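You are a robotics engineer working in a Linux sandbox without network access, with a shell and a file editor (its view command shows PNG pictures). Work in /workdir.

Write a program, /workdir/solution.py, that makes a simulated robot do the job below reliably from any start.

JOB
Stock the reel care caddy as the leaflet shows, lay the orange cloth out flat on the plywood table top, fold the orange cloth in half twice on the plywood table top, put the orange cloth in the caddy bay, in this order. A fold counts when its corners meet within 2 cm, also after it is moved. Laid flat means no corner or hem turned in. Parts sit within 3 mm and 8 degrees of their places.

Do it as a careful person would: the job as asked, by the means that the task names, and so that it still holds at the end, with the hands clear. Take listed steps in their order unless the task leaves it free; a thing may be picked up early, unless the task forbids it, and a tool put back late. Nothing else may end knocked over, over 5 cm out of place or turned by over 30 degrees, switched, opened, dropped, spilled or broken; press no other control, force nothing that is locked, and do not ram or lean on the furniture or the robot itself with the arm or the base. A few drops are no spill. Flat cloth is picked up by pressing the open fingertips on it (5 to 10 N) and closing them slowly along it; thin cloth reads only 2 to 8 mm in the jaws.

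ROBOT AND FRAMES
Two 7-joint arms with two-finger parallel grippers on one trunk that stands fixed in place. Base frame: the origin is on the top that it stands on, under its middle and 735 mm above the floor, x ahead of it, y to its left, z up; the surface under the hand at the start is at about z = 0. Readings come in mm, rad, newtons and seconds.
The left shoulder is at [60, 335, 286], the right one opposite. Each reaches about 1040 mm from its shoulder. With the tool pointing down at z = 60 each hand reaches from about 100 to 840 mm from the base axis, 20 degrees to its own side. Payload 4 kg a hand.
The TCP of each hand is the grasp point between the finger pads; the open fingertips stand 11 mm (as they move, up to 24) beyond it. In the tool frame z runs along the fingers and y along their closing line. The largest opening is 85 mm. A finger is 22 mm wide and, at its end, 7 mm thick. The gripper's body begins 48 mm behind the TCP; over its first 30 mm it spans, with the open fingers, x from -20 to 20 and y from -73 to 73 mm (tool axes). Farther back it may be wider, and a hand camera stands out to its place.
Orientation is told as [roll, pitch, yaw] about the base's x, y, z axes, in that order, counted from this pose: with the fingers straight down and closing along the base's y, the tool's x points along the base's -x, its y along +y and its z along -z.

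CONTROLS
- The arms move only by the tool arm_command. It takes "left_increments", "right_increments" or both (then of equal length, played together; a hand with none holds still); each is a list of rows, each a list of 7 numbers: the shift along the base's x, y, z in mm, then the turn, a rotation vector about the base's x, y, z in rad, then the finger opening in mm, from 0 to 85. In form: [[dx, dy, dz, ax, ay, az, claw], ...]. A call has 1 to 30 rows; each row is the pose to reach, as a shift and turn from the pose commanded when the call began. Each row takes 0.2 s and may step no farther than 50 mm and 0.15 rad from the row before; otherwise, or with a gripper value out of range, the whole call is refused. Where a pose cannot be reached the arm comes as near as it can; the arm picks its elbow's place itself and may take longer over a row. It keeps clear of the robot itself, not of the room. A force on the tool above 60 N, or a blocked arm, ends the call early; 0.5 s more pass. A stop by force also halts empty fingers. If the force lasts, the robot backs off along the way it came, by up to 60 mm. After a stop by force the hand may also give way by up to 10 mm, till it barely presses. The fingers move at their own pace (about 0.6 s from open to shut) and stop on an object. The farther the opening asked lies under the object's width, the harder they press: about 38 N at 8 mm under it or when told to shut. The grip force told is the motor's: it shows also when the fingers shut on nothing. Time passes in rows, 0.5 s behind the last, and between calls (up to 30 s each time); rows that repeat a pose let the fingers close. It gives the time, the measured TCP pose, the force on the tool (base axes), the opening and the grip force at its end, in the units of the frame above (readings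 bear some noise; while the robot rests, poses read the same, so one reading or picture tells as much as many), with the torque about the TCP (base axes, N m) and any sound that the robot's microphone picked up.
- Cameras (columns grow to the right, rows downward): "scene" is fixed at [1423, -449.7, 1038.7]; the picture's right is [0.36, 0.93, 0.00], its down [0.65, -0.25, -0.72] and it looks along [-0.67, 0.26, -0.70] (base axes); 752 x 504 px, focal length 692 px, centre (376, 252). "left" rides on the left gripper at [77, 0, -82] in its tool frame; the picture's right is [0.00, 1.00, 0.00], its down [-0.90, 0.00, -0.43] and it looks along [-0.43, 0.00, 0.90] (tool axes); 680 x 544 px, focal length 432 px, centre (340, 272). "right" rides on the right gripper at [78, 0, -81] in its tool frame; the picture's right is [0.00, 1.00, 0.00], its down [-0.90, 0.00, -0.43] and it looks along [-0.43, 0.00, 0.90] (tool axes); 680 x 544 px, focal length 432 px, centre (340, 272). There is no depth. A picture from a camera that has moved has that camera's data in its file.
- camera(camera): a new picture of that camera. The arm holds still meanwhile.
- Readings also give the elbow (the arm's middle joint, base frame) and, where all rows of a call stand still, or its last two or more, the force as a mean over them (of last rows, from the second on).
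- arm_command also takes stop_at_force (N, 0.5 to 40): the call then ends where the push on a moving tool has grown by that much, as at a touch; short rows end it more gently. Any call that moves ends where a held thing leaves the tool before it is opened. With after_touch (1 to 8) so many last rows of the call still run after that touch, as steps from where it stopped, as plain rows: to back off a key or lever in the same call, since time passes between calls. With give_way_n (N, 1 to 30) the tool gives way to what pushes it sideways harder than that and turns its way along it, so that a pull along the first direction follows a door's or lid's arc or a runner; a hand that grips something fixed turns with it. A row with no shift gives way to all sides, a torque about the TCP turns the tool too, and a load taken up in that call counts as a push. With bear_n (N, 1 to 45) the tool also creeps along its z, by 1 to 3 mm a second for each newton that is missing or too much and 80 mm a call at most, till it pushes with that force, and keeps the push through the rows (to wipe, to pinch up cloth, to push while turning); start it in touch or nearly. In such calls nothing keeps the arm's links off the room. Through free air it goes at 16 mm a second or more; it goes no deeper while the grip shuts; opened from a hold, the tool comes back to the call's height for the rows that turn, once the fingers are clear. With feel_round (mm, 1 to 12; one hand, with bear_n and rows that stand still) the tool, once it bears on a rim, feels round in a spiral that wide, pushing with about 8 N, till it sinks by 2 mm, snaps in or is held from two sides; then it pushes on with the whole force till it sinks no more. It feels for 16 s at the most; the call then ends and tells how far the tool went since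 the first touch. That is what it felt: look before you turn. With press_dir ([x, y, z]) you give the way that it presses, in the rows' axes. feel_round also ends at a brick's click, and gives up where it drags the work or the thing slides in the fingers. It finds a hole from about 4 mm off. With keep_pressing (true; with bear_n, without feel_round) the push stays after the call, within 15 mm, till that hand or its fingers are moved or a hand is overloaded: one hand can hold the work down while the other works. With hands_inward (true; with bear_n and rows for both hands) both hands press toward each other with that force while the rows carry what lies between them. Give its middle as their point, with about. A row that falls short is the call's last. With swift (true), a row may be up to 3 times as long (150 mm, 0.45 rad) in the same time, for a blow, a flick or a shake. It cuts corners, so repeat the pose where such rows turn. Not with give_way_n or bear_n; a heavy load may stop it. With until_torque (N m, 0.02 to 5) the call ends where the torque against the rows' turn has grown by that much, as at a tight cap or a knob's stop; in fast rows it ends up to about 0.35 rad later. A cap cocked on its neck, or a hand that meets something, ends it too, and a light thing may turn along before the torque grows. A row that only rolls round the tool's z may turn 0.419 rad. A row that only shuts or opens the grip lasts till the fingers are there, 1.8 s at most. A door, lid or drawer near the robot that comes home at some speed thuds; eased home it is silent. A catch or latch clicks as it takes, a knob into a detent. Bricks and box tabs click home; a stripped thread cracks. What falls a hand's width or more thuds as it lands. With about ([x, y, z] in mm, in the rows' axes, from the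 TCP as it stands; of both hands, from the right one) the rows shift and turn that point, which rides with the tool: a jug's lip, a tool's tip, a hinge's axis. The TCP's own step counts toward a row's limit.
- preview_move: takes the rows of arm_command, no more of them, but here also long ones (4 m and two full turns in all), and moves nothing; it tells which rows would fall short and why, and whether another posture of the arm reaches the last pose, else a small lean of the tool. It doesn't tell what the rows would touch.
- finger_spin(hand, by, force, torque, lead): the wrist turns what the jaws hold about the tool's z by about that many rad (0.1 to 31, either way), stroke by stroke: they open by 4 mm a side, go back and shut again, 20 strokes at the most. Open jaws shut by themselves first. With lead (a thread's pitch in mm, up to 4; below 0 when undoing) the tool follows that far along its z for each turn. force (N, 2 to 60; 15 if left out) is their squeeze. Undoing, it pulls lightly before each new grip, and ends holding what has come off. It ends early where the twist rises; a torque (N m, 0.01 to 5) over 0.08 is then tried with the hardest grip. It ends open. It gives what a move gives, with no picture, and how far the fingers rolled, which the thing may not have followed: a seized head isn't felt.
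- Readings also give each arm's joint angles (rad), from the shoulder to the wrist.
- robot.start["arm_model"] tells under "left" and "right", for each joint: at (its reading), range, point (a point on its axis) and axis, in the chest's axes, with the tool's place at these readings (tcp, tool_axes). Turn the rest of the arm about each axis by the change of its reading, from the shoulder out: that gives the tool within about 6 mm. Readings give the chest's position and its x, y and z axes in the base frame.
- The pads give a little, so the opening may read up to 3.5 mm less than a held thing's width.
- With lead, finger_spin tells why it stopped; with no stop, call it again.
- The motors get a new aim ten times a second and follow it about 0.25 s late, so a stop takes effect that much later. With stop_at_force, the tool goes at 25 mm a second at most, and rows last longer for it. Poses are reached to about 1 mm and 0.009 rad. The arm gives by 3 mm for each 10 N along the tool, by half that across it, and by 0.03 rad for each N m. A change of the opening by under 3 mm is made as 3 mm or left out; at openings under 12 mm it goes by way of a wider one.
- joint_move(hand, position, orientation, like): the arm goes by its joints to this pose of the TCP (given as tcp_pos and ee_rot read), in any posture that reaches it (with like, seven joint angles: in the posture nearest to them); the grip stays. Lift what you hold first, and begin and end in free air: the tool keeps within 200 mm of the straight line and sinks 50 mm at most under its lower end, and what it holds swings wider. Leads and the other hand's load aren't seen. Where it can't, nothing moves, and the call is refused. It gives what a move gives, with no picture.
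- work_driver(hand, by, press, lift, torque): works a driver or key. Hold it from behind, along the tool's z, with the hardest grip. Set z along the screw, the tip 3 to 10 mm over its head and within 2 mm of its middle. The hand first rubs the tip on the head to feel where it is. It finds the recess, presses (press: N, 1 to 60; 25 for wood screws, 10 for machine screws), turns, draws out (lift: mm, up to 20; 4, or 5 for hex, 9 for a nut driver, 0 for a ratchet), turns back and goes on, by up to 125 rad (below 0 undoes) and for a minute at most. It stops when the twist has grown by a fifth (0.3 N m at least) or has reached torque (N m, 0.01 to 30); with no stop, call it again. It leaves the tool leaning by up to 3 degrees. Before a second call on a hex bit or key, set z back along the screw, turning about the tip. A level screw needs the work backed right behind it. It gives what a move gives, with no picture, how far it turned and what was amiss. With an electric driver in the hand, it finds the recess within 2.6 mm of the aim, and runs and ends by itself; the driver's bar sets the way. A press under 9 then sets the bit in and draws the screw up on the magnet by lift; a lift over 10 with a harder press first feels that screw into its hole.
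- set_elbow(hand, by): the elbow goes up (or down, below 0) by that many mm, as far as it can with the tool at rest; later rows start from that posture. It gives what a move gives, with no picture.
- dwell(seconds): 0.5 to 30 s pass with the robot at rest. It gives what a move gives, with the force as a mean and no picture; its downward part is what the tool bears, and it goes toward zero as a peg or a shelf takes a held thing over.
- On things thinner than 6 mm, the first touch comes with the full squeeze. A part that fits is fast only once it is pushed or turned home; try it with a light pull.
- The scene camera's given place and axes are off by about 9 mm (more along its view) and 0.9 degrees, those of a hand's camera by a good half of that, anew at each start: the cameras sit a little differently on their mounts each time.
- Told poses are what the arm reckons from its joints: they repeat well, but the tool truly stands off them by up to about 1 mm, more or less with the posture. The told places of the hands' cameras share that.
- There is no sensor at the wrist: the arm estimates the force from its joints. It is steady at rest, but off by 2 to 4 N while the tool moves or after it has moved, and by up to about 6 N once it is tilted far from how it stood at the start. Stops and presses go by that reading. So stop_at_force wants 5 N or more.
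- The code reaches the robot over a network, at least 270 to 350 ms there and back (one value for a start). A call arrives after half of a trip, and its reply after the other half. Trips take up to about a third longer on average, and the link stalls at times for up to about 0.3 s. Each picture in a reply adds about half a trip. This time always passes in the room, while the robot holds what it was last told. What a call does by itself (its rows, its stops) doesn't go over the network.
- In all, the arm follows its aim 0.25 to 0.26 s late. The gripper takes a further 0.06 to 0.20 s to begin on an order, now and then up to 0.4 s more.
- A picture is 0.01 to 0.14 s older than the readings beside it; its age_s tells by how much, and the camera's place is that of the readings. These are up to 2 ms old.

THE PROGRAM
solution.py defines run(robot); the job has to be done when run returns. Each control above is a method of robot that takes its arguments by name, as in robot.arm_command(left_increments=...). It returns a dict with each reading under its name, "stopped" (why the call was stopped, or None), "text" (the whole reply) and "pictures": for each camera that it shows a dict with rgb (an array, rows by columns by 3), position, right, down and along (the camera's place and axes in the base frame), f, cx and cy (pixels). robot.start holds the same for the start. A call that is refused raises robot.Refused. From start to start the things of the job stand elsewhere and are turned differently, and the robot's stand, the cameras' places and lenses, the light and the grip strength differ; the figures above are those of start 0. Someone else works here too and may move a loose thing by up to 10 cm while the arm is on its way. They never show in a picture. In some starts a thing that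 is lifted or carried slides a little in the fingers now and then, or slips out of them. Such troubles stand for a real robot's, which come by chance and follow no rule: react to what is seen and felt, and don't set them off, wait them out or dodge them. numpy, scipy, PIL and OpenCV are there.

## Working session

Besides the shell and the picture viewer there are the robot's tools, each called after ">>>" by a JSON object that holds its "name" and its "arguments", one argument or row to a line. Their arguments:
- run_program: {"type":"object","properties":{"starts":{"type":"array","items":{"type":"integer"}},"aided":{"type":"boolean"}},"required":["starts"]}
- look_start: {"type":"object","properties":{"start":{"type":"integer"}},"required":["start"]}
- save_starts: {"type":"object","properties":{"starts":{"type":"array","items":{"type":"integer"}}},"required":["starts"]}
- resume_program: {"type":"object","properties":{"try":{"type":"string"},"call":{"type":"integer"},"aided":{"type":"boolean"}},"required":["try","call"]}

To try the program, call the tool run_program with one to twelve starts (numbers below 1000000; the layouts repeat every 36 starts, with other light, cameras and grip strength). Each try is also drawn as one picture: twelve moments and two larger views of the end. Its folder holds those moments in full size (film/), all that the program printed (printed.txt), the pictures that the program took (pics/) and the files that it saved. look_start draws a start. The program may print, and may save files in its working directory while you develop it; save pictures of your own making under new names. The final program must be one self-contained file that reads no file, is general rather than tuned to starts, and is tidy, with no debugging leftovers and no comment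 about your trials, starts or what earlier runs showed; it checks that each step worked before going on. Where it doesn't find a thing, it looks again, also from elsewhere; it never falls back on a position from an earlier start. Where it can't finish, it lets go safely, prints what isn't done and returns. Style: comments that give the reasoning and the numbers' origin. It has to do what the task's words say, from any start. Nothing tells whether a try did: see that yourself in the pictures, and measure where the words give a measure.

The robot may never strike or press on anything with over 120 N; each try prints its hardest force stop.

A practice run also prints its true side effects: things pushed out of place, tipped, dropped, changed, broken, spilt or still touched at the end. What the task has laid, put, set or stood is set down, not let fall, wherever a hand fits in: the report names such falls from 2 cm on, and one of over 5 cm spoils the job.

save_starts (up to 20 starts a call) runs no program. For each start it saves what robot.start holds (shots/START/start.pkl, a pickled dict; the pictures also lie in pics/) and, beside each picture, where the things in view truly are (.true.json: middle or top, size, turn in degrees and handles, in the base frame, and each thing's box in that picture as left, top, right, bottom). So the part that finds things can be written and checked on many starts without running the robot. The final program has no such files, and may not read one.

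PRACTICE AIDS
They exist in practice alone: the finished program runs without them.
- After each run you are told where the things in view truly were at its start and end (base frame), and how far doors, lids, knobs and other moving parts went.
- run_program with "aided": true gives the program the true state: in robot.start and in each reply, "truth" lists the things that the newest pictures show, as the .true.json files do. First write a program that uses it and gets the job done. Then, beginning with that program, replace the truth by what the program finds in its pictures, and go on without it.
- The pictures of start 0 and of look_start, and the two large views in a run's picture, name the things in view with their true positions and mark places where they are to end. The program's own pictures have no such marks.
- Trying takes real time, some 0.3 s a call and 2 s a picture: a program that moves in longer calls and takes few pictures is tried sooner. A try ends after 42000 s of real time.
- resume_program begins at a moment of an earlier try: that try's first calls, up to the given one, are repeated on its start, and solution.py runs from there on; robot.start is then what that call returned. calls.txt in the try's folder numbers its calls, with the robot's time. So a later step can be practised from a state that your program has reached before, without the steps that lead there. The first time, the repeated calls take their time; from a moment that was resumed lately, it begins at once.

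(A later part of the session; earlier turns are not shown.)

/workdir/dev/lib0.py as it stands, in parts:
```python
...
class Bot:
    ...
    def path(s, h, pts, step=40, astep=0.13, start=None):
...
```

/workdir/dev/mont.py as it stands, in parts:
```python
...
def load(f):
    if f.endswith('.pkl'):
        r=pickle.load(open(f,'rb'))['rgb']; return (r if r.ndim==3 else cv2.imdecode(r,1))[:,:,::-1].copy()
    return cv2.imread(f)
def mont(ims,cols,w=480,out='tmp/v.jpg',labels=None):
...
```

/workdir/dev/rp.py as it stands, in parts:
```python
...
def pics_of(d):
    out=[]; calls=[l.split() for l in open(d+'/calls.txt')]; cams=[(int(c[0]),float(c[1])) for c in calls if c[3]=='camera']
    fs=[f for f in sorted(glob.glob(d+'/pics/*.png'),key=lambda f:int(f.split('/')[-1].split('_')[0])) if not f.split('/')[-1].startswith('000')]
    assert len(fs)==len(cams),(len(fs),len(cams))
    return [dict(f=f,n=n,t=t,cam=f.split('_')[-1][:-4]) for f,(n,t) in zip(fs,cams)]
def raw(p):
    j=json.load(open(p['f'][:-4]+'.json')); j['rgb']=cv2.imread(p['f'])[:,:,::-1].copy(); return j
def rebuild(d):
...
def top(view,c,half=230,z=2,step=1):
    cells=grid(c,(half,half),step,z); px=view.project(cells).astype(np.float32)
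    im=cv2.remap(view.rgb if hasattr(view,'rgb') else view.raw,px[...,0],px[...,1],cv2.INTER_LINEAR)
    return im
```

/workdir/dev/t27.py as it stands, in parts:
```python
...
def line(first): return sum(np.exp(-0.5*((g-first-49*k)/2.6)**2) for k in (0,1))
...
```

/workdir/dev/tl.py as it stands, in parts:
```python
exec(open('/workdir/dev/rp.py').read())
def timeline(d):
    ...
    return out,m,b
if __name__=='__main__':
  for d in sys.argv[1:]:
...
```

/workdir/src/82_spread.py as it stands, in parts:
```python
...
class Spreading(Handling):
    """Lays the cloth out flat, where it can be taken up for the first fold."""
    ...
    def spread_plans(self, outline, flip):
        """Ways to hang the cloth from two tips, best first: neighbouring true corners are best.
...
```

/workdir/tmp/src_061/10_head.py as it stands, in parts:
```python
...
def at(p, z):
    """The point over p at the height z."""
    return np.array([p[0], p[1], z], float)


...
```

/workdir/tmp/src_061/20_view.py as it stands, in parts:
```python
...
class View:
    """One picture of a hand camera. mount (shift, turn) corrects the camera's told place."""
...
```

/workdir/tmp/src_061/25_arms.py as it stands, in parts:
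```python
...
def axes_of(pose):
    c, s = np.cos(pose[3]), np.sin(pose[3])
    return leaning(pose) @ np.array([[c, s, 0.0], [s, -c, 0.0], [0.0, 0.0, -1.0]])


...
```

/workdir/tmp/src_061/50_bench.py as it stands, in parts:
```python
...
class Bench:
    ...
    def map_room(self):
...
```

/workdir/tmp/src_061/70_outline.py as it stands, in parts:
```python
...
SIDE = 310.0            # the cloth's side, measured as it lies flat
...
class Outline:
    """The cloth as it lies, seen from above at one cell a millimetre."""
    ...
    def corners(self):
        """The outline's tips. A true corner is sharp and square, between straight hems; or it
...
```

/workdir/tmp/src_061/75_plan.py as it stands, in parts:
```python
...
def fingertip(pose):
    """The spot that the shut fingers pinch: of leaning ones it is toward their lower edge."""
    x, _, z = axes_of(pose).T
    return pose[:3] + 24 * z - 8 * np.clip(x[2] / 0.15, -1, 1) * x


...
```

View /workdir/tmp/tl_71.jpg

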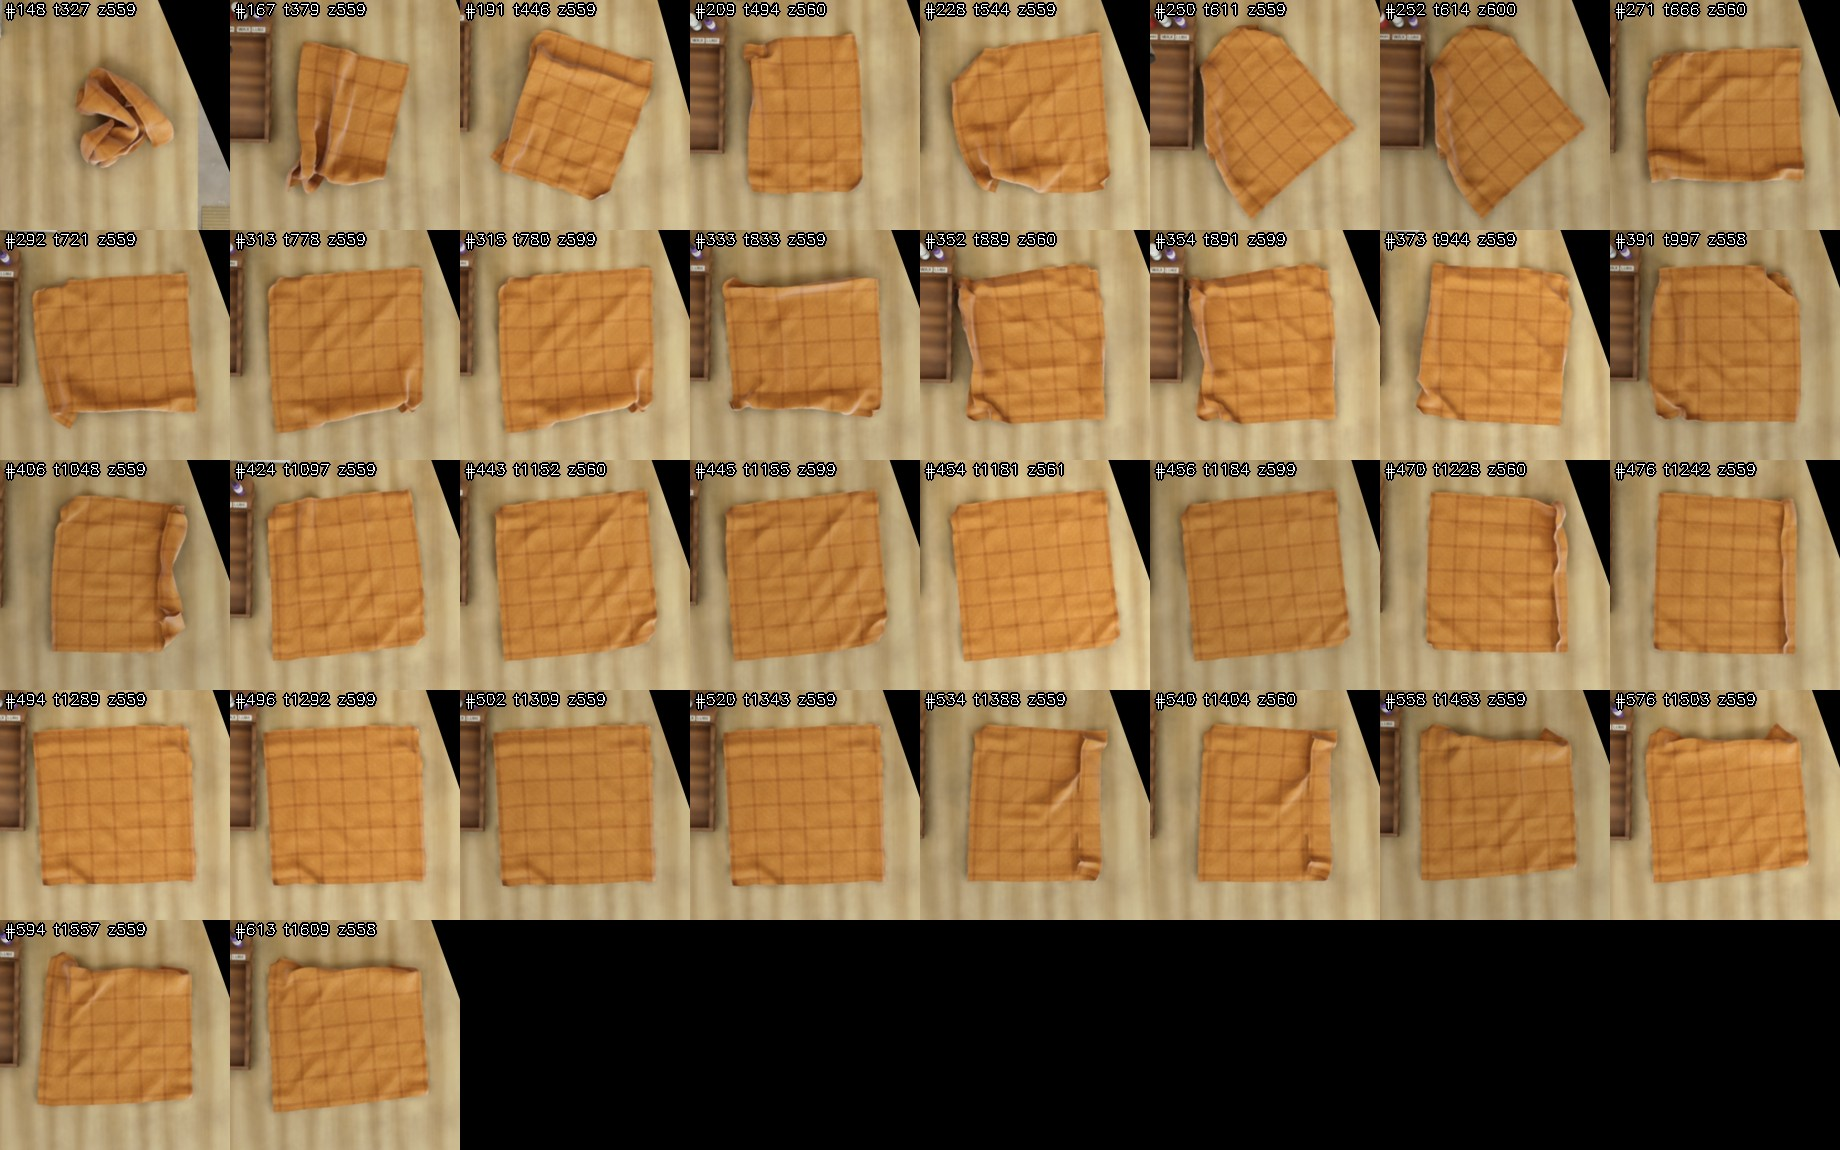

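```bash
cd /workdir; ls runs/061_start74 runs/061_start74/film; python3 dev/tl.py runs/061_start71 | head -50; cat dev/load.py; sed -n 1,400p src/50_bench.py | grep -n "def \|class "
```

```text
runs/061_start74:
calls.txt
film
film.png
pics
printed.txt
solution.py
state.pkl

runs/061_start74/film:
00_0s.png
01_49s.png
02_70s.png
03_111s.png
04_165s.png
05_211s.png
06_307s.png
07_396s.png
08_558s.png
09_766s.png
10_852s.png
11_947s.png
runs/061_start71
     curls 1
  #148 t327 z559 a0.21  [887.  13.] 
  #167 t379 z559 a0.54  [730. -87.] excess [-10.  20. -82.  71.   3.] dent -11
  #191 t446 z559 a0.73  [ 793. -108.] 
  #209 t494 z560 a0.72  [743. -65.] 
  #228 t544 z559 a0.87  [812. -65.] hems 0 flat 0 lack 8 faults [34, 15, 15]
  #250 t611 z559 a0.74 PART [723. -71.] 
  #252 t614 z600 a0.74  [723. -72.] 
  #271 t666 z560 a0.81  [800. -66.] hems 0 flat 0 lack -5 faults [17]
  #292 t721 z559 a0.85  [774. -58.] hems 0 flat 0 lack 1 faults [16, 9]
  #313 t778 z559 a0.92 PART [787. -79.] hems 0 flat 0 lack -24 faults [18, 2]
  #315 t780 z599 a0.92  [787. -80.] hems 0 flat 0 lack -24 faults [17, 2]
  #333 t833 z559 a0.81  [772. -70.] hems 0 flat 0 lack 13 faults [-2, 12]
  #352 t889 z560 a0.85 PART [747. -66.] hems 0 flat 0 lack -5 faults [19]
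  #354 t891 z599 a0.85  [747. -66.] hems 0 flat 0 lack -2 faults [-2, 19]
  #373 t944 z559 a0.90  [810. -59.] hems 0 flat 0 lack 7 faults [12, 15]
  #391 t997 z558 a0.93  [754. -70.] hems 0 flat 0 lack -6 faults [17, 26]
  #406 t1048 z559 a0.78  [806. -76.] hems 0 flat 0 lack 3 faults [18, 23]
  #424 t1097 z559 a0.98  [767. -56.] hems 0 flat 0 lack -9 faults [13, 14]
  #443 t1152 z560 a1.00 PART [796. -81.] hems 1 flat 0 lack -10 faults [10, 20]
  #445 t1155 z599 a0.99  [797. -81.] hems 1 flat 0 lack -11 faults [10, 20]
  #454 t1181 z561 a1.02 PART [818. -98.] hems 1 flat 0 lack -1 faults [13, 12]
  #456 t1184 z599 a1.02  [817. -98.] hems 1 flat 0 lack -2 faults [13, 12]
  #470 t1228 z560 a0.87  [807. -67.] hems 0 flat 0 lack -16 faults [12]
  #476 t1242 z559 a0.90  [810. -66.] hems 0 flat 0 lack -6 faults []
  #494 t1289 z559 a1.00 PART [760. -90.] hems 1 flat 0 lack 5 faults [10]
  #496 t1292 z599 a1.00  [761. -90.] hems 1 flat 0 lack 4 faults [10]
  #502 t1309 z559 a1.01  [762. -88.] hems 1 flat 1 lack -0 faults []
     curls 8
  #520 t1343 z559 a1.01  [762. -89.] hems 1 flat 1 lack 0 faults []
  #534 t1388 z559 a0.83  [803. -75.] hems 0 flat 0 lack -0 faults [12]
  #540 t1404 z560 a0.83  [803. -74.] hems 0 flat 0 lack -1 faults [12]
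  #558 t1453 z559 a0.90  [773. -78.] hems 0 flat 0 lack 4 faults [5]
  #576 t1503 z559 a0.90  [769. -71.] hems 0 flat 0 lack 3 faults [8, 5]
  #594 t1557 z559 a0.86  [773. -77.] hems 0 flat 0 lack 5 faults [3, 1]
  #613 t1609 z558 a0.89  [771. -72.] hems 0 flat 0 lack 3 faults [8]
import glob,pickle,time,os,sys
for f in sorted(glob.glob('/workdir/src/[1-8]*.py')): exec(compile(open(f).read(),f,'exec'))
np.set_printoptions(precision=2,suppress=True,linewidth=190)
def pic_of(path):
    p=pickle.load(open(path,'rb'))
    if p['rgb'].ndim<3: p['rgb']=cv2.imdecode(p['rgb'],1)
    return p
def state_of(d):
    s=pickle.load(open(d+'/state.pkl','rb')); b=Bench(); vars(b).update(s['bench']); return s['mount'],b
def view_of(d,n):
    m,b=state_of(d); p=pic_of(f'{d}/c{n:03d}.pkl'); return View(p,m.get(p['cam'],np.zeros(6))),p,b
sys.path.insert(0,'/workdir/dev')
from mont import mont
17:def forearm_of(hand, wrist):
24:def wrist_bend(hand, pose):
28:def twist(hand, pose):
32:def can_take(hand, pose):
41:def overlook(hand, spot, height, short=0.13):
56:def arm_balls(hand, pose):
63:def swung_arm(hand, pose):
73:def gap_between(poses):
75:    def whole_arm(hand):
84:def outside_box(points, low, high):
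88:class Bench:
91:    def __init__(self):
100:    def frame(self):
103:    def behind_the_rack(self, hand):
107:    def add_view(self, hand, view):
118:    def map_room(self):
124:        def first_covered(u, v):
138:    def find_edge(self, hand, view):
158:    def overhang(self, points):
161:    def shift_caddy(self, hand, pose):
165:    def check_caddy(self, hand, view):
172:    def follow_caddy(self, hand, view, least=0.4):
182:    def room_at(self, points):
188:    def cloth_room(self, points):
193:    def sliding_room(self, points):
197:    def over_tall_things(self, points):
204:    def clearance(self, hand, pose, tallest_in_bay=0.0, leeway=0.0):
220:def route(bench, hand, start, goal, lowest):
231:def travel(rig, bench, hand, goal, lowest=130.0):
235:def travel_both(rig, bench, goals, afresh=False):
237:    def ways(plan):
245:    def gap(plan):
264:def unwind_both(rig):
271:def park(rig, bench, hand):
276:def above(hand, p, turned=0.0):
281:def find_caddy(rig, bench, hand):
296:def calibrate(rig, bench, hand):
322:def nearer_hand(p):
326:def other(hand):
330:def survey(rig):
```

```bash
cd /workdir; cat src/77_edge.py; sed -n '/def map_room/,/def clearance/p' src/50_bench.py
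```

```text
# -------------------------------------------- planning to take folded cloth by its faces

# A pinch from above shifts folded layers against each other by 10 mm and more. So folded cloth
# is slid till a hem juts over the table's edge, and is taken there between the flat pads.
# Its four corners are listed counterclockwise, beginning with the two of that hem.
JUT = 15.5              # even limp cloth stands out this far; from 20 mm on it may hang down
PRESS_BACK = 70.0       # the fingertips slide it from there: more cloth before them would buckle

# A hand on a hem: how far its fingers are turned off square, and the side that its camera is on.
Clamp = namedtuple("Clamp", "hand yaw side")


def axis_of(quad):
    """The way from the hem into the cloth."""
    return unit(at(quad[2] + quad[3] - quad[0] - quad[1], 0))


def length_of(quad):
    return dist(quad[:2].mean(0), quad[2:].mean(0))


def taper_of(quad):
    """By how much one side is longer than the other."""
    return dist(quad[0], quad[3]) - dist(quad[1], quad[2])


def hem_first(quad, axis):
    return max(each_hem(quad), key=lambda rolled: axis_of(rolled) @ axis)


def slide_ways(quad, target):
    """(cost, points, headings) of curves for the pressed spot. Cloth that is pulled near one end
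    swings in behind like a trailer; what it must be turned beyond that may wrinkle it."""
    axes = axis_of(quad), axis_of(target)
    start, end = (at(q[:2].mean(0), 0) + axis * PRESS_BACK for q, axis in zip((quad, target), axes))
    length, span, angle = length_of(quad), dist(start, end), heading(axes[0])
    arm, limp = length / 2 - PRESS_BACK, 2 * (length / SIDE) ** 3
    swing = arm / (arm ** 2 + (length ** 2 + dist(*quad[:2]) ** 2) / 12)   # rad for each mm aside
    turned = abs(wrap(heading(axes[1]) - angle))
    t = np.linspace(0, 1, 3 + int(max(span / 16, turned / 0.08)))[:, None]
    shares, bulges = (0, 0.35, 0.7), (0, -0.7, -0.35, 0.35, 0.7) if turned > 1 else (0,)
    for lead, tail, bulge in itertools.product(shares, shares, bulges):
        aside = np.cross(UP, end - start) * bulge
        points = ((1 - t) ** 3 * start + 3 * (1 - t) ** 2 * t * (start - axes[0] * lead * span + aside)
                  + 3 * (1 - t) * t ** 2 * (end + axes[1] * tail * span + aside) + t ** 3 * end)
        angles, cost = [angle], 0.0
        for x, y, _ in np.diff(points, axis=0):
            c, s = np.cos(angles[-1]), np.sin(angles[-1])
            angles.append(angles[-1] - swing * (c * y - s * x))
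            cost += np.hypot(x, y) / 500 + limp * max(c * x + s * y, 0) / 60   # pushing wrinkles it too
        forced = wrap(heading(axes[1]) - angles[-1])
        for first, last in ((0, 1), (0, 0.55), (0.3, 0.7)):
            yield (cost + abs(forced) * (limp + 0.05 / (last - first)), points,
                   angles + forced * np.clip((t[:, 0] - first) / (last - first), 0, 1))


def free_slides(bench, jobs):
    """Of all ways for these (cost, quad, target), those that keep clear: (cost, target, stations)."""
    for cost, quad, target, points, angles in cheapest(
            (cost + extra, quad, target, points, angles) for cost, quad, target in jobs
            for extra, points, angles in slide_ways(quad, target)):
        border = from_base([*points[0, :2], angles[0]], border_of(quad, 8))
        swept = np.array([to_base([*p[:2], angle], border) for p, angle in zip(points, angles)])
        room, jut = bench.sliding_room(swept).min(1), bench.overhang(swept).max(1)
        if room.min() > min(room[0] - 3, 5) and jut.max() < max(jut[0], JUT) + 18:
            yield cost, target, list(zip(points, angles))


def pressing(bench, hand, stations, turned):
    """Poses with both fingertips on the cloth at each station, or None."""
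    poses = []
    for point, angle in stations:
        way = toward(angle + turned)
        way *= np.sign(way @ outward(hand, point))
        lean = least_lean(hand, at(point, 12) + 8 * way, way)   # the TCP is up to 8 mm farther out
        poses.append(touching(at(point, 2), angle + turned, way * min(lean, 1), 70))
        if lean > 0.75 or not workable(bench, {hand: poses[-1]}):
            return None
    return poses


def slide_plan(bench, jobs):
    """(hand, poses, target) for the best of these (cost, quad, target), or None."""
    for _, target, stations in itertools.islice(free_slides(bench, jobs), 40):
        plans = []
        for hand, turned in itertools.product(HANDS, np.radians(np.arange(0, 360, 30))):
            poses = pressing(bench, hand, stations, turned)
            if poses:
                plans.append((max(np.hypot(*pose[4:6]) + 0.05 * twist(hand, pose) ** 2 for pose in poses)
                              + 0.1 * abs(np.sin(turned)), hand, poses))
        if plans:
            return *cheapest(plans)[0][1:], target
    return None


def clamping(clamp, tip, axis, path, opening=0.0):
    """Poses for each (along the axis, up, degrees) of the path, with the fingertips that far from
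    the tip, and the fingers pitched down by that much about the hem."""
    z = turn(clamp.yaw) @ axis
    x = np.cross(z, UP) * clamp.side
    level, poses = np.column_stack([x, np.cross(z, x), z]), []
    for along, up, degrees in path:
        R = cv2.Rodrigues(np.cross(UP, axis) * np.radians(degrees))[0] @ level
        poses.append(pose_of(tip + axis * along + UP * up - 24 * R[:, 2], R, opening))
    return poses


def taking(clamp, tip, axis):
    """From above, round the hem and onto it; 12 degrees keep the lower finger off the table."""
    return clamping(clamp, tip, axis, ((-40, 130, 60), (-45, 60, 25), (-35, 2, 12), (0, 2, 12)), 50)


def folding_over(bench, clamp, tip, axis, depth, length, aside):
    """(cost, poses that lay the held hem on the far one, poses that let go). The arch is so low
    that the cloth hangs slack, and what lies on the table stays there."""
    # Stowing shifts the upper layers by 7 mm away from the loose side; most of that is made up for.
    end, axis = length + 2 - 2 * depth, turn(-np.sign(aside) * 5 / length) @ axis
    low = 15 + 9 * abs(np.sin(clamp.yaw))   # any lower, the finger would drag the layers under it
    lay = clamping(clamp, tip, axis, ((8, 25, 45), (30, 52, 80), (70, 75, 90), (130, 85, 90), (190, 75, 90),
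                                      (end - 40, 52, 92), (end - 18, 27, 108), (end - 3, low - 1, 130)))
    leave = clamping(clamp, tip, axis, ((end - 1, low + 1, 130), (end - 1, low + 1, 130),
                                        (end + 35, low + 3, 130), (end + 45, 80, 110)), 12)
    return [(0, lay, leave)]


def into_bay(bench, clamp, tip, axis, depth, length, aside):
    """The same for hanging the cloth and laying it along the bay. It lands 20 mm inside one wall
    and is dragged 40 mm, which pulls it straight. Close to its shoulder the hand must slant."""
    caddy, hang = bench.frame(), length - depth
    slants = (90, 55), (90, 68), (70, 55), (55, 55), (45, 50)   # degrees, in the air and at the end
    for (steep, pitch), way in itertools.product(slants, (-1, 1)):
        trail = toward(caddy[2]) * way
        middle = to_base(caddy, at(BAY_MIDDLE, BAY_Z)) + np.cross(trail, UP) * aside
        end = middle + trail * (BAY_HALF[0] - 60 - hang)
        near = middle + trail * np.clip((tip - middle) @ trail, -110, 110)   # round the arm's foot
        lift = clamping(clamp, tip, axis, ((8, 30, 45), (35, 90, 80), (70, hang + 70, 90)))
        over = clamping(clamp, near, unit(axis + trail), ((0, hang + 62, max(steep, 70)),))
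        bend = (90 - steep) / 3   # from slanting fingers it hangs that far before them
        down = clamping(clamp, end, trail, (
            (hang + 50 - bend, hang + 55, steep), (hang + 48 - bend, hang + 15, steep),
            (hang + 10 - bend, hang - 25, steep), (70, 65, steep - (steep - pitch) / 7),
            (25, 28, (steep + pitch) / 2), (0, 11, pitch)))
        leave = clamping(clamp, end, trail, ((-1, 12, pitch), (-1, 12, pitch), (-28, 18, pitch + 7),
                                             (-32, 90, min(steep, 75))), 16)
        yield (pitch - steep + 35) / 60 + 0.03 * twist(clamp.hand, down[0]) ** 2, lift + over + down, leave


def gauging(bench, clamp, tip, axis, depth, length, aside):
    """The same for a hem that is only gauged. Pads that are turned would cover less of it."""
    return [(10 * clamp.yaw ** 2, [], [])] if abs(clamp.yaw) < 0.3 else []


def clamp_plan(bench, quad, aside, then):
    """(cost, hand, poses to take the hem, to lay it, to let go) or None. The hand takes it that
    far to the right of its middle; then is one of the three functions above."""
    axis, hem, plans = axis_of(quad), at(quad[:2].mean(0), 0), []
    yaws = np.radians(sorted(range(-35, 36, 7), key=abs))
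    for yaw, hand, side in itertools.product(yaws, HANDS, (-1, 1)):
        if 3 * yaw ** 2 > least_cost(plans, np.inf):
            break
        # The pad is 22 mm wide; its nearer corner stays 2.5 mm off the table.
        clamp, tip = Clamp(hand, yaw, side), hem + at(quad[1] - quad[0], 0) * aside / (SIDE / 2)
        depth = (bench.overhang(tip) - 2.5 - 11 * abs(np.sin(yaw))) / (axis @ bench.edge[1])
        tip = tip + axis * depth
        take = taking(clamp, tip, axis)
        if all(can_take(hand, pose) for pose in take):
            for cost, lay, leave in then(bench, clamp, tip, axis, depth, length_of(quad), aside):
                knots = unwound(hand, take + lay + leave)
                # Bench.clearance takes the bay as filled to the brim.
                if all(workable(bench, {hand: changed(pose, z=max(pose[2], 70))}, 4)
                       for pose in [*knots, *(knots[1:] + knots[:-1]) / 2]):
                    plans.append((cost + 3 * yaw ** 2 + 0.03 * twist(hand, take[-1]) ** 2
                                  + 4 * max(wrist_bend(hand, take[-2]) - 1.75, 0), hand, take, lay, leave))
                    break
    return cheapest(plans)[0] if plans else None


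def edge_places(bench, length, *clamps):
    """(cost, quad) of places at the edge where cloth of that length can be taken in each of these
    ways (aside, then), and 20 mm to either side of which it can too."""
    middle, inward = bench.edge
    quads = [rectangle(middle + np.cross(inward, UP) * along - inward * JUT, inward, length, SIDE / 2)
             for along in np.arange(-700, 701, 20)]
    costs = np.where([bench.sliding_room(border_of(quad, 10)).min() > -10 for quad in quads], 0, np.inf)
    for clamp in clamps:
        for k in np.flatnonzero(costs < np.inf):
            costs[k] += (clamp_plan(bench, quads[k], *clamp) or [np.inf])[0]
    return [(2 * cost, quad) for cost, quad in zip(maximum_filter1d(costs, 3), quads) if cost < np.inf]


def at_the_edge(bench, places, jut):
    """The places, moved to where the edge was last seen."""
    inward = bench.edge[1]
    hems = [(cost, at(quad[:2].mean(0), 0), length_of(quad)) for cost, quad in places]
    return [(cost, rectangle(hem + inward * (bench.overhang(hem) - jut), inward, length, SIDE / 2))
            for cost, hem, length in hems]


    def map_room(self):
        local = from_base(self.frame(), self.cells)[..., :2]
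        caddy = (np.abs(local) < CADDY_HALF).all(-1)
        free = binary_fill_holes(self.top | caddy) & ~caddy
        self.room = CELL * (distance_transform_edt(free) - distance_transform_edt(~free))
        # The leaflet is what covers the top behind the rack; its ends are sought from outside.
        def first_covered(u, v):
            line = np.column_stack(np.broadcast_arrays(u, v, 0))
            return line[(self.room_at(to_base(self.frame(), line)) < 0).argmax()]

        foot = min(first_covered(u, np.arange(150, 400, CELL))[1] for u in (-80, -40, 0, 40))
        # Its brown drawings can pass for the top, so this is done at several depths.
        first, last = (side * max(abs(first_covered(side * np.arange(400, 0, -CELL), foot + depth)[0])
                                  for depth in (60, 100, 140)) for side in (-1, 1))
        # Where the top beside it wasn't seen, its width tells the end. It may stand a little askew.
        first, last = (max(first, min(last, LEAFLET_WIDTH / 2) - LEAFLET_WIDTH - 15),
                       min(last, max(first, -LEAFLET_WIDTH / 2) + LEAFLET_WIDTH + 55))
        self.leaflet = first, last, foot - 15
        self.room = np.minimum(self.room, outside_box(local, (first, foot), (last, foot + 200)) - CELL / 2)

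    def find_edge(self, hand, view):
        """Fit a line to the table's edge in front of the bay, if the view shows enough of it."""
        rays = to_base(self.frame(), grid((200, -400), (400, 200), 1, 0).transpose(1, 0, 2)[::10])
        pixels = view.project(rays)
        seen, warm = view.sees(pixels), view.sample(view.tones(self.white[hand]), pixels)[..., :2].sum(-1)
        table = warm[seen & (self.room_at(rays) > 20)]
        if len(table) < 1000:
            return
        # The edge is the steepest rise from the floor to the plywood, where no cloth lies on it.
        plywood = np.percentile(table, 20)
        rise = gaussian_filter1d(np.minimum(warm, plywood), 2, axis=1, order=1)
        rise *= ~maximum_filter1d(~seen | (warm > plywood + 0.4), 25, axis=1)
        marks = rays[np.arange(len(rays)), rise.argmax(1)][rise.max(1) > 0.02]
        lines = [np.abs(np.cross(marks - a, unit(b - a))[:, 2]) < 1.5
                 for a, b in itertools.combinations(marks[::2], 2)]
        if lines and max(map(np.sum, lines)) > 14:
            middle, along, _ = fit_line(marks[max(lines, key=np.sum)])
            if along @ toward(self.frame()[2]) > 0.8:
                self.edge = middle, np.cross(UP, along)

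    def overhang(self, points):
        return (self.edge[0] - points) @ self.edge[1]

    def shift_caddy(self, hand, pose):
        change = pose - self.caddy[hand]
        self.caddy = {hand: old + change for hand, old in self.caddy.items()}

    def check_caddy(self, hand, view):
        """Correct the caddy's pose by a few mm from a close view; False if it isn't there."""
        share, pose, _ = fit_rack(view, self.caddy[hand])
        if share > 0.1:
            self.shift_caddy(hand, pose)
        return share > 0.1

    def follow_caddy(self, hand, view, least=0.4):
        """Find the caddy anew in a view from above: it stands loose, and someone may move it."""
        for half, spread in ((180, 0.05), (300, 0.6)):
            share, pose, _ = refind_rack(view, self.caddy[hand], half, spread)
            if share > least:
                self.shift_caddy(hand, pose)
                self.map_room()
                return True
        return False

    def room_at(self, points):
        """How far these points lie inside the free top; below zero outside it."""
        index = (np.asarray(points)[..., 1::-1] - self.cells[0, 0, 1::-1]) / CELL
        room = map_coordinates(self.room, index.reshape(-1, 2).T, order=1, mode="nearest")
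        return room.reshape(index.shape[:-1])

    def cloth_room(self, points):
        """The same for the cloth, which also keeps off the robot's feet."""
        feet = [np.linalg.norm((points - foot)[..., :2], axis=-1) for foot in SHOULDER.values()]
        return np.minimum.reduce([self.room_at(points), points[..., 0] - 120, *np.subtract(feet, 130)])

    def sliding_room(self, points):
        """The same for cloth that may jut over the front edge."""
        return self.cloth_room(points + np.maximum(self.overhang(points) + 90, 0)[..., None] * self.edge[1])

    def over_tall_things(self, points):
        """Whether cloth that hangs at these points would brush the rack or the leaflet."""
        local = from_base(self.frame(), points) * [1, 1, 0]
        first, last, foot = self.leaflet
        return min(outside_box(local, *box).min()
                   for box in (RACK, ([first, foot, 0], [last, foot + 250, 0]))) < 5

    def clearance(self, hand, pose, tallest_in_bay=0.0, leeway=0.0):
```

```bash
cd /workdir; cat > dev/sp.py <<'E'
"""replay the spread choices of a final-build run: draws tips, chosen pinches and lane"""
exec(open('/workdir/dev/rp.py').read())
src=open('/workdir/dev/tl.py').read().split("if __name__")[0].split('\n',1)[1]; exec(src)
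class FakeRig: pass
def states(d):
    f='tmp/T_%s.pkl'%d.split('/')[-1]
    P,m,b=rebuild(d)
    if os.path.exists(f):
        T,edge=pickle.load(open(f,'rb')); b.edge=edge
        for e in T:
            if 'olv' in e: e['ol']=Outline.__new__(Outline); vars(e['ol']).update(e['olv'])
    else:
        T,m,b=timeline(d)
        pickle.dump(([dict({k:v for k,v in e.items() if k!='ol'},**({'olv':vars(e['ol'])} if 'ol' in e else {})) for e in T],b.edge),open(f,'wb'))
    calls=[l.split() for l in open(d+'/calls.txt')]
    for k,e in enumerate(T):
        nxt=T[k+1] if k+1<len(T) else None
        e['dt']=(nxt['t']-e['t']) if nxt else 0; e['next']=nxt
    return T,m,b
if __name__=='__main__':
  for d in sys.argv[1:]:
    T,m,b=states(d); b.map_room(); S=Spreading(FakeRig(),b); ims=[]; labs=[]
    for e in T:
        if e['kind']!='look' or e['z']<500: continue
        if e['dt'] and e['dt']<8: continue
        ol=e['ol']; v=View(raw(e),m[e['cam']]); c=e['c']; im=top(v,c,230)[:,:,::-1].copy()
        px=lambda p:(int(p[0]-c[0]+230),int(p[1]-c[1]+230))
        lab='#%d t%d a%.2f'%(e['n'],e['t'],ol.area/SIDE**2); txt=[]
        if e['dt']>36 and e['next']['z']>500:
            plans=S.spread_plans(ol,False)
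            for k in ol.corners(): txt.append((px(k.point),'%.1f'%k.score))
            if plans:
                _,poses,lane,way=plans[0]
                for h,p in poses.items():
                    t=fingertip(p); y=at(axes_of(p)[:,1],0)*20
                    cv2.line(im,px(t-y),px(t+y),(255,0,0) if h=='left' else (0,0,255),5)
                S.held=lane
                cv2.arrowedLine(im,(230,230),px(c-lane.trail*70),(0,120,0),4)
        im=im[::-1].copy()
        for (x,y),s in txt: cv2.putText(im,s,(x-20,460-y),0,0.8,(255,255,255),2)
        ims.append(im); labs.append(lab)
    mont(ims,8,230,'tmp/sp_%s.jpg'%d.split('start')[-1],labs)
E
(time python3 dev/sp.py runs/061_start71) 2>&1 | tail -5 & (time python3 dev/sp.py runs/061_start78) 2>&1 | tail -5; wait
```

```text
real	1m26.837s
user	1m25.205s
sys	0m1.007s

real	1m50.049s
user	1m48.191s
sys	0m0.726s
```

View /workdir/tmp/sp_71.jpg

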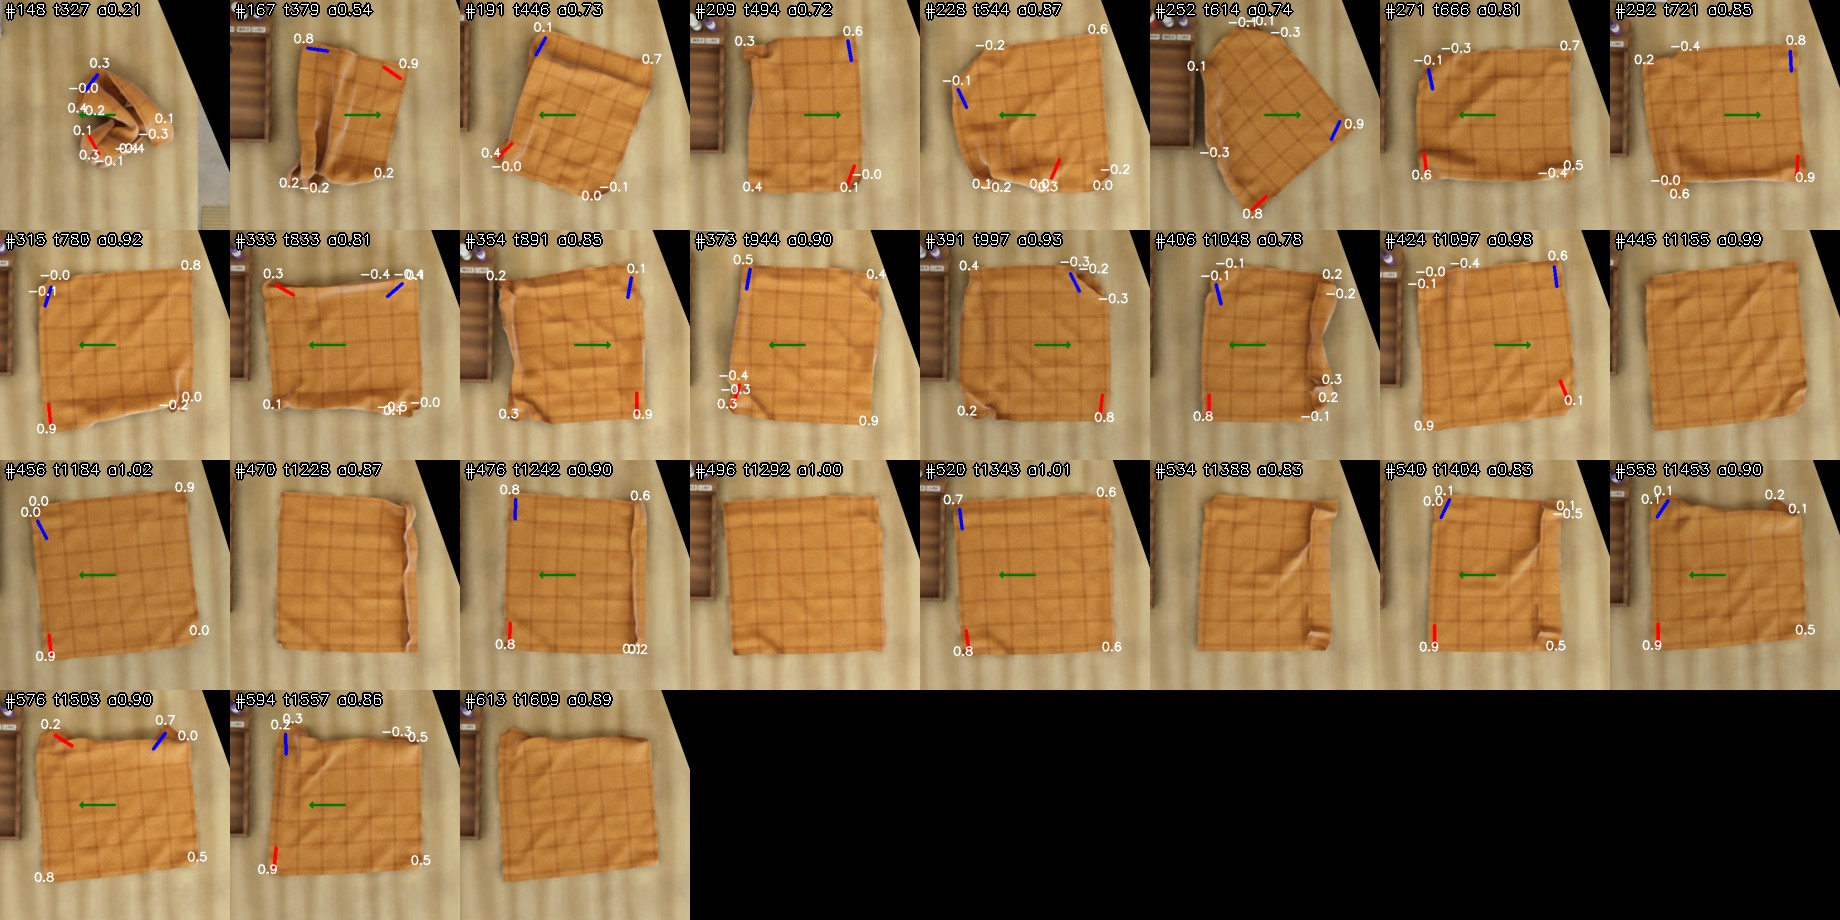

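View /workdir/tmp/sp_78.jpg

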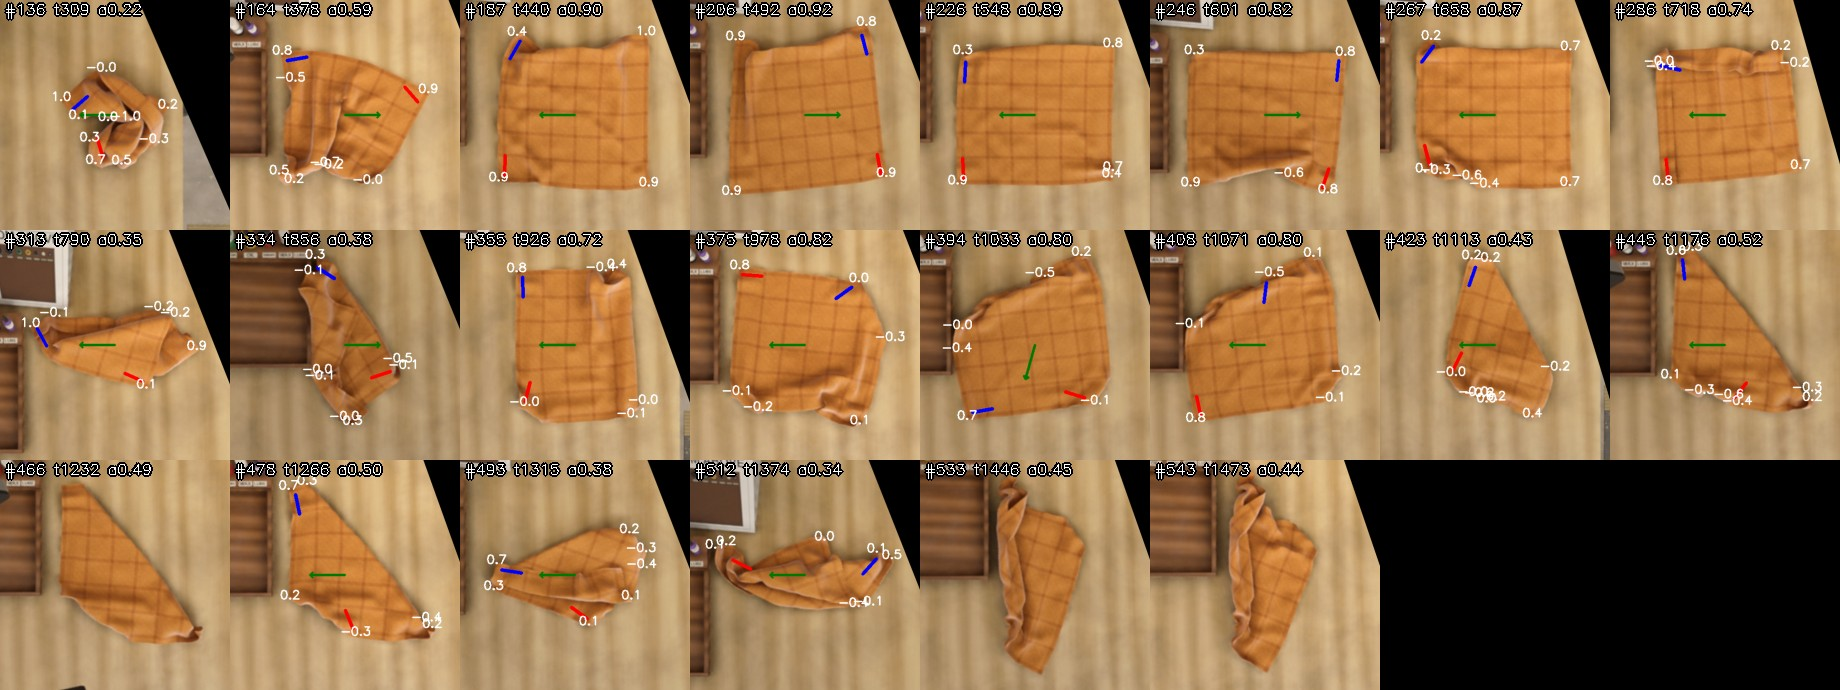

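```bash
cd /workdir; (for s in 68 70 69; do python3 dev/sp.py runs/061_start$s; done > tmp/spa.txt 2>&1 &) ; (for s in 72 79 75; do python3 dev/sp.py runs/061_start$s; done > tmp/spb.txt 2>&1 &)
```

```text
(no output)
```

```bash
cd /workdir; while pgrep -f dev/sp.py >/dev/null; do sleep 3; done; sleep 2;  while pgrep -f dev/sp.py >/dev/null; do sleep 3; done; cat tmp/spa.txt tmp/spb.txt; ls tmp/sp_*
```

```text
tmp/sp_68.jpg
tmp/sp_69.jpg
tmp/sp_70.jpg
tmp/sp_71.jpg
tmp/sp_72.jpg
tmp/sp_75.jpg
tmp/sp_78.jpg
tmp/sp_79.jpg
```

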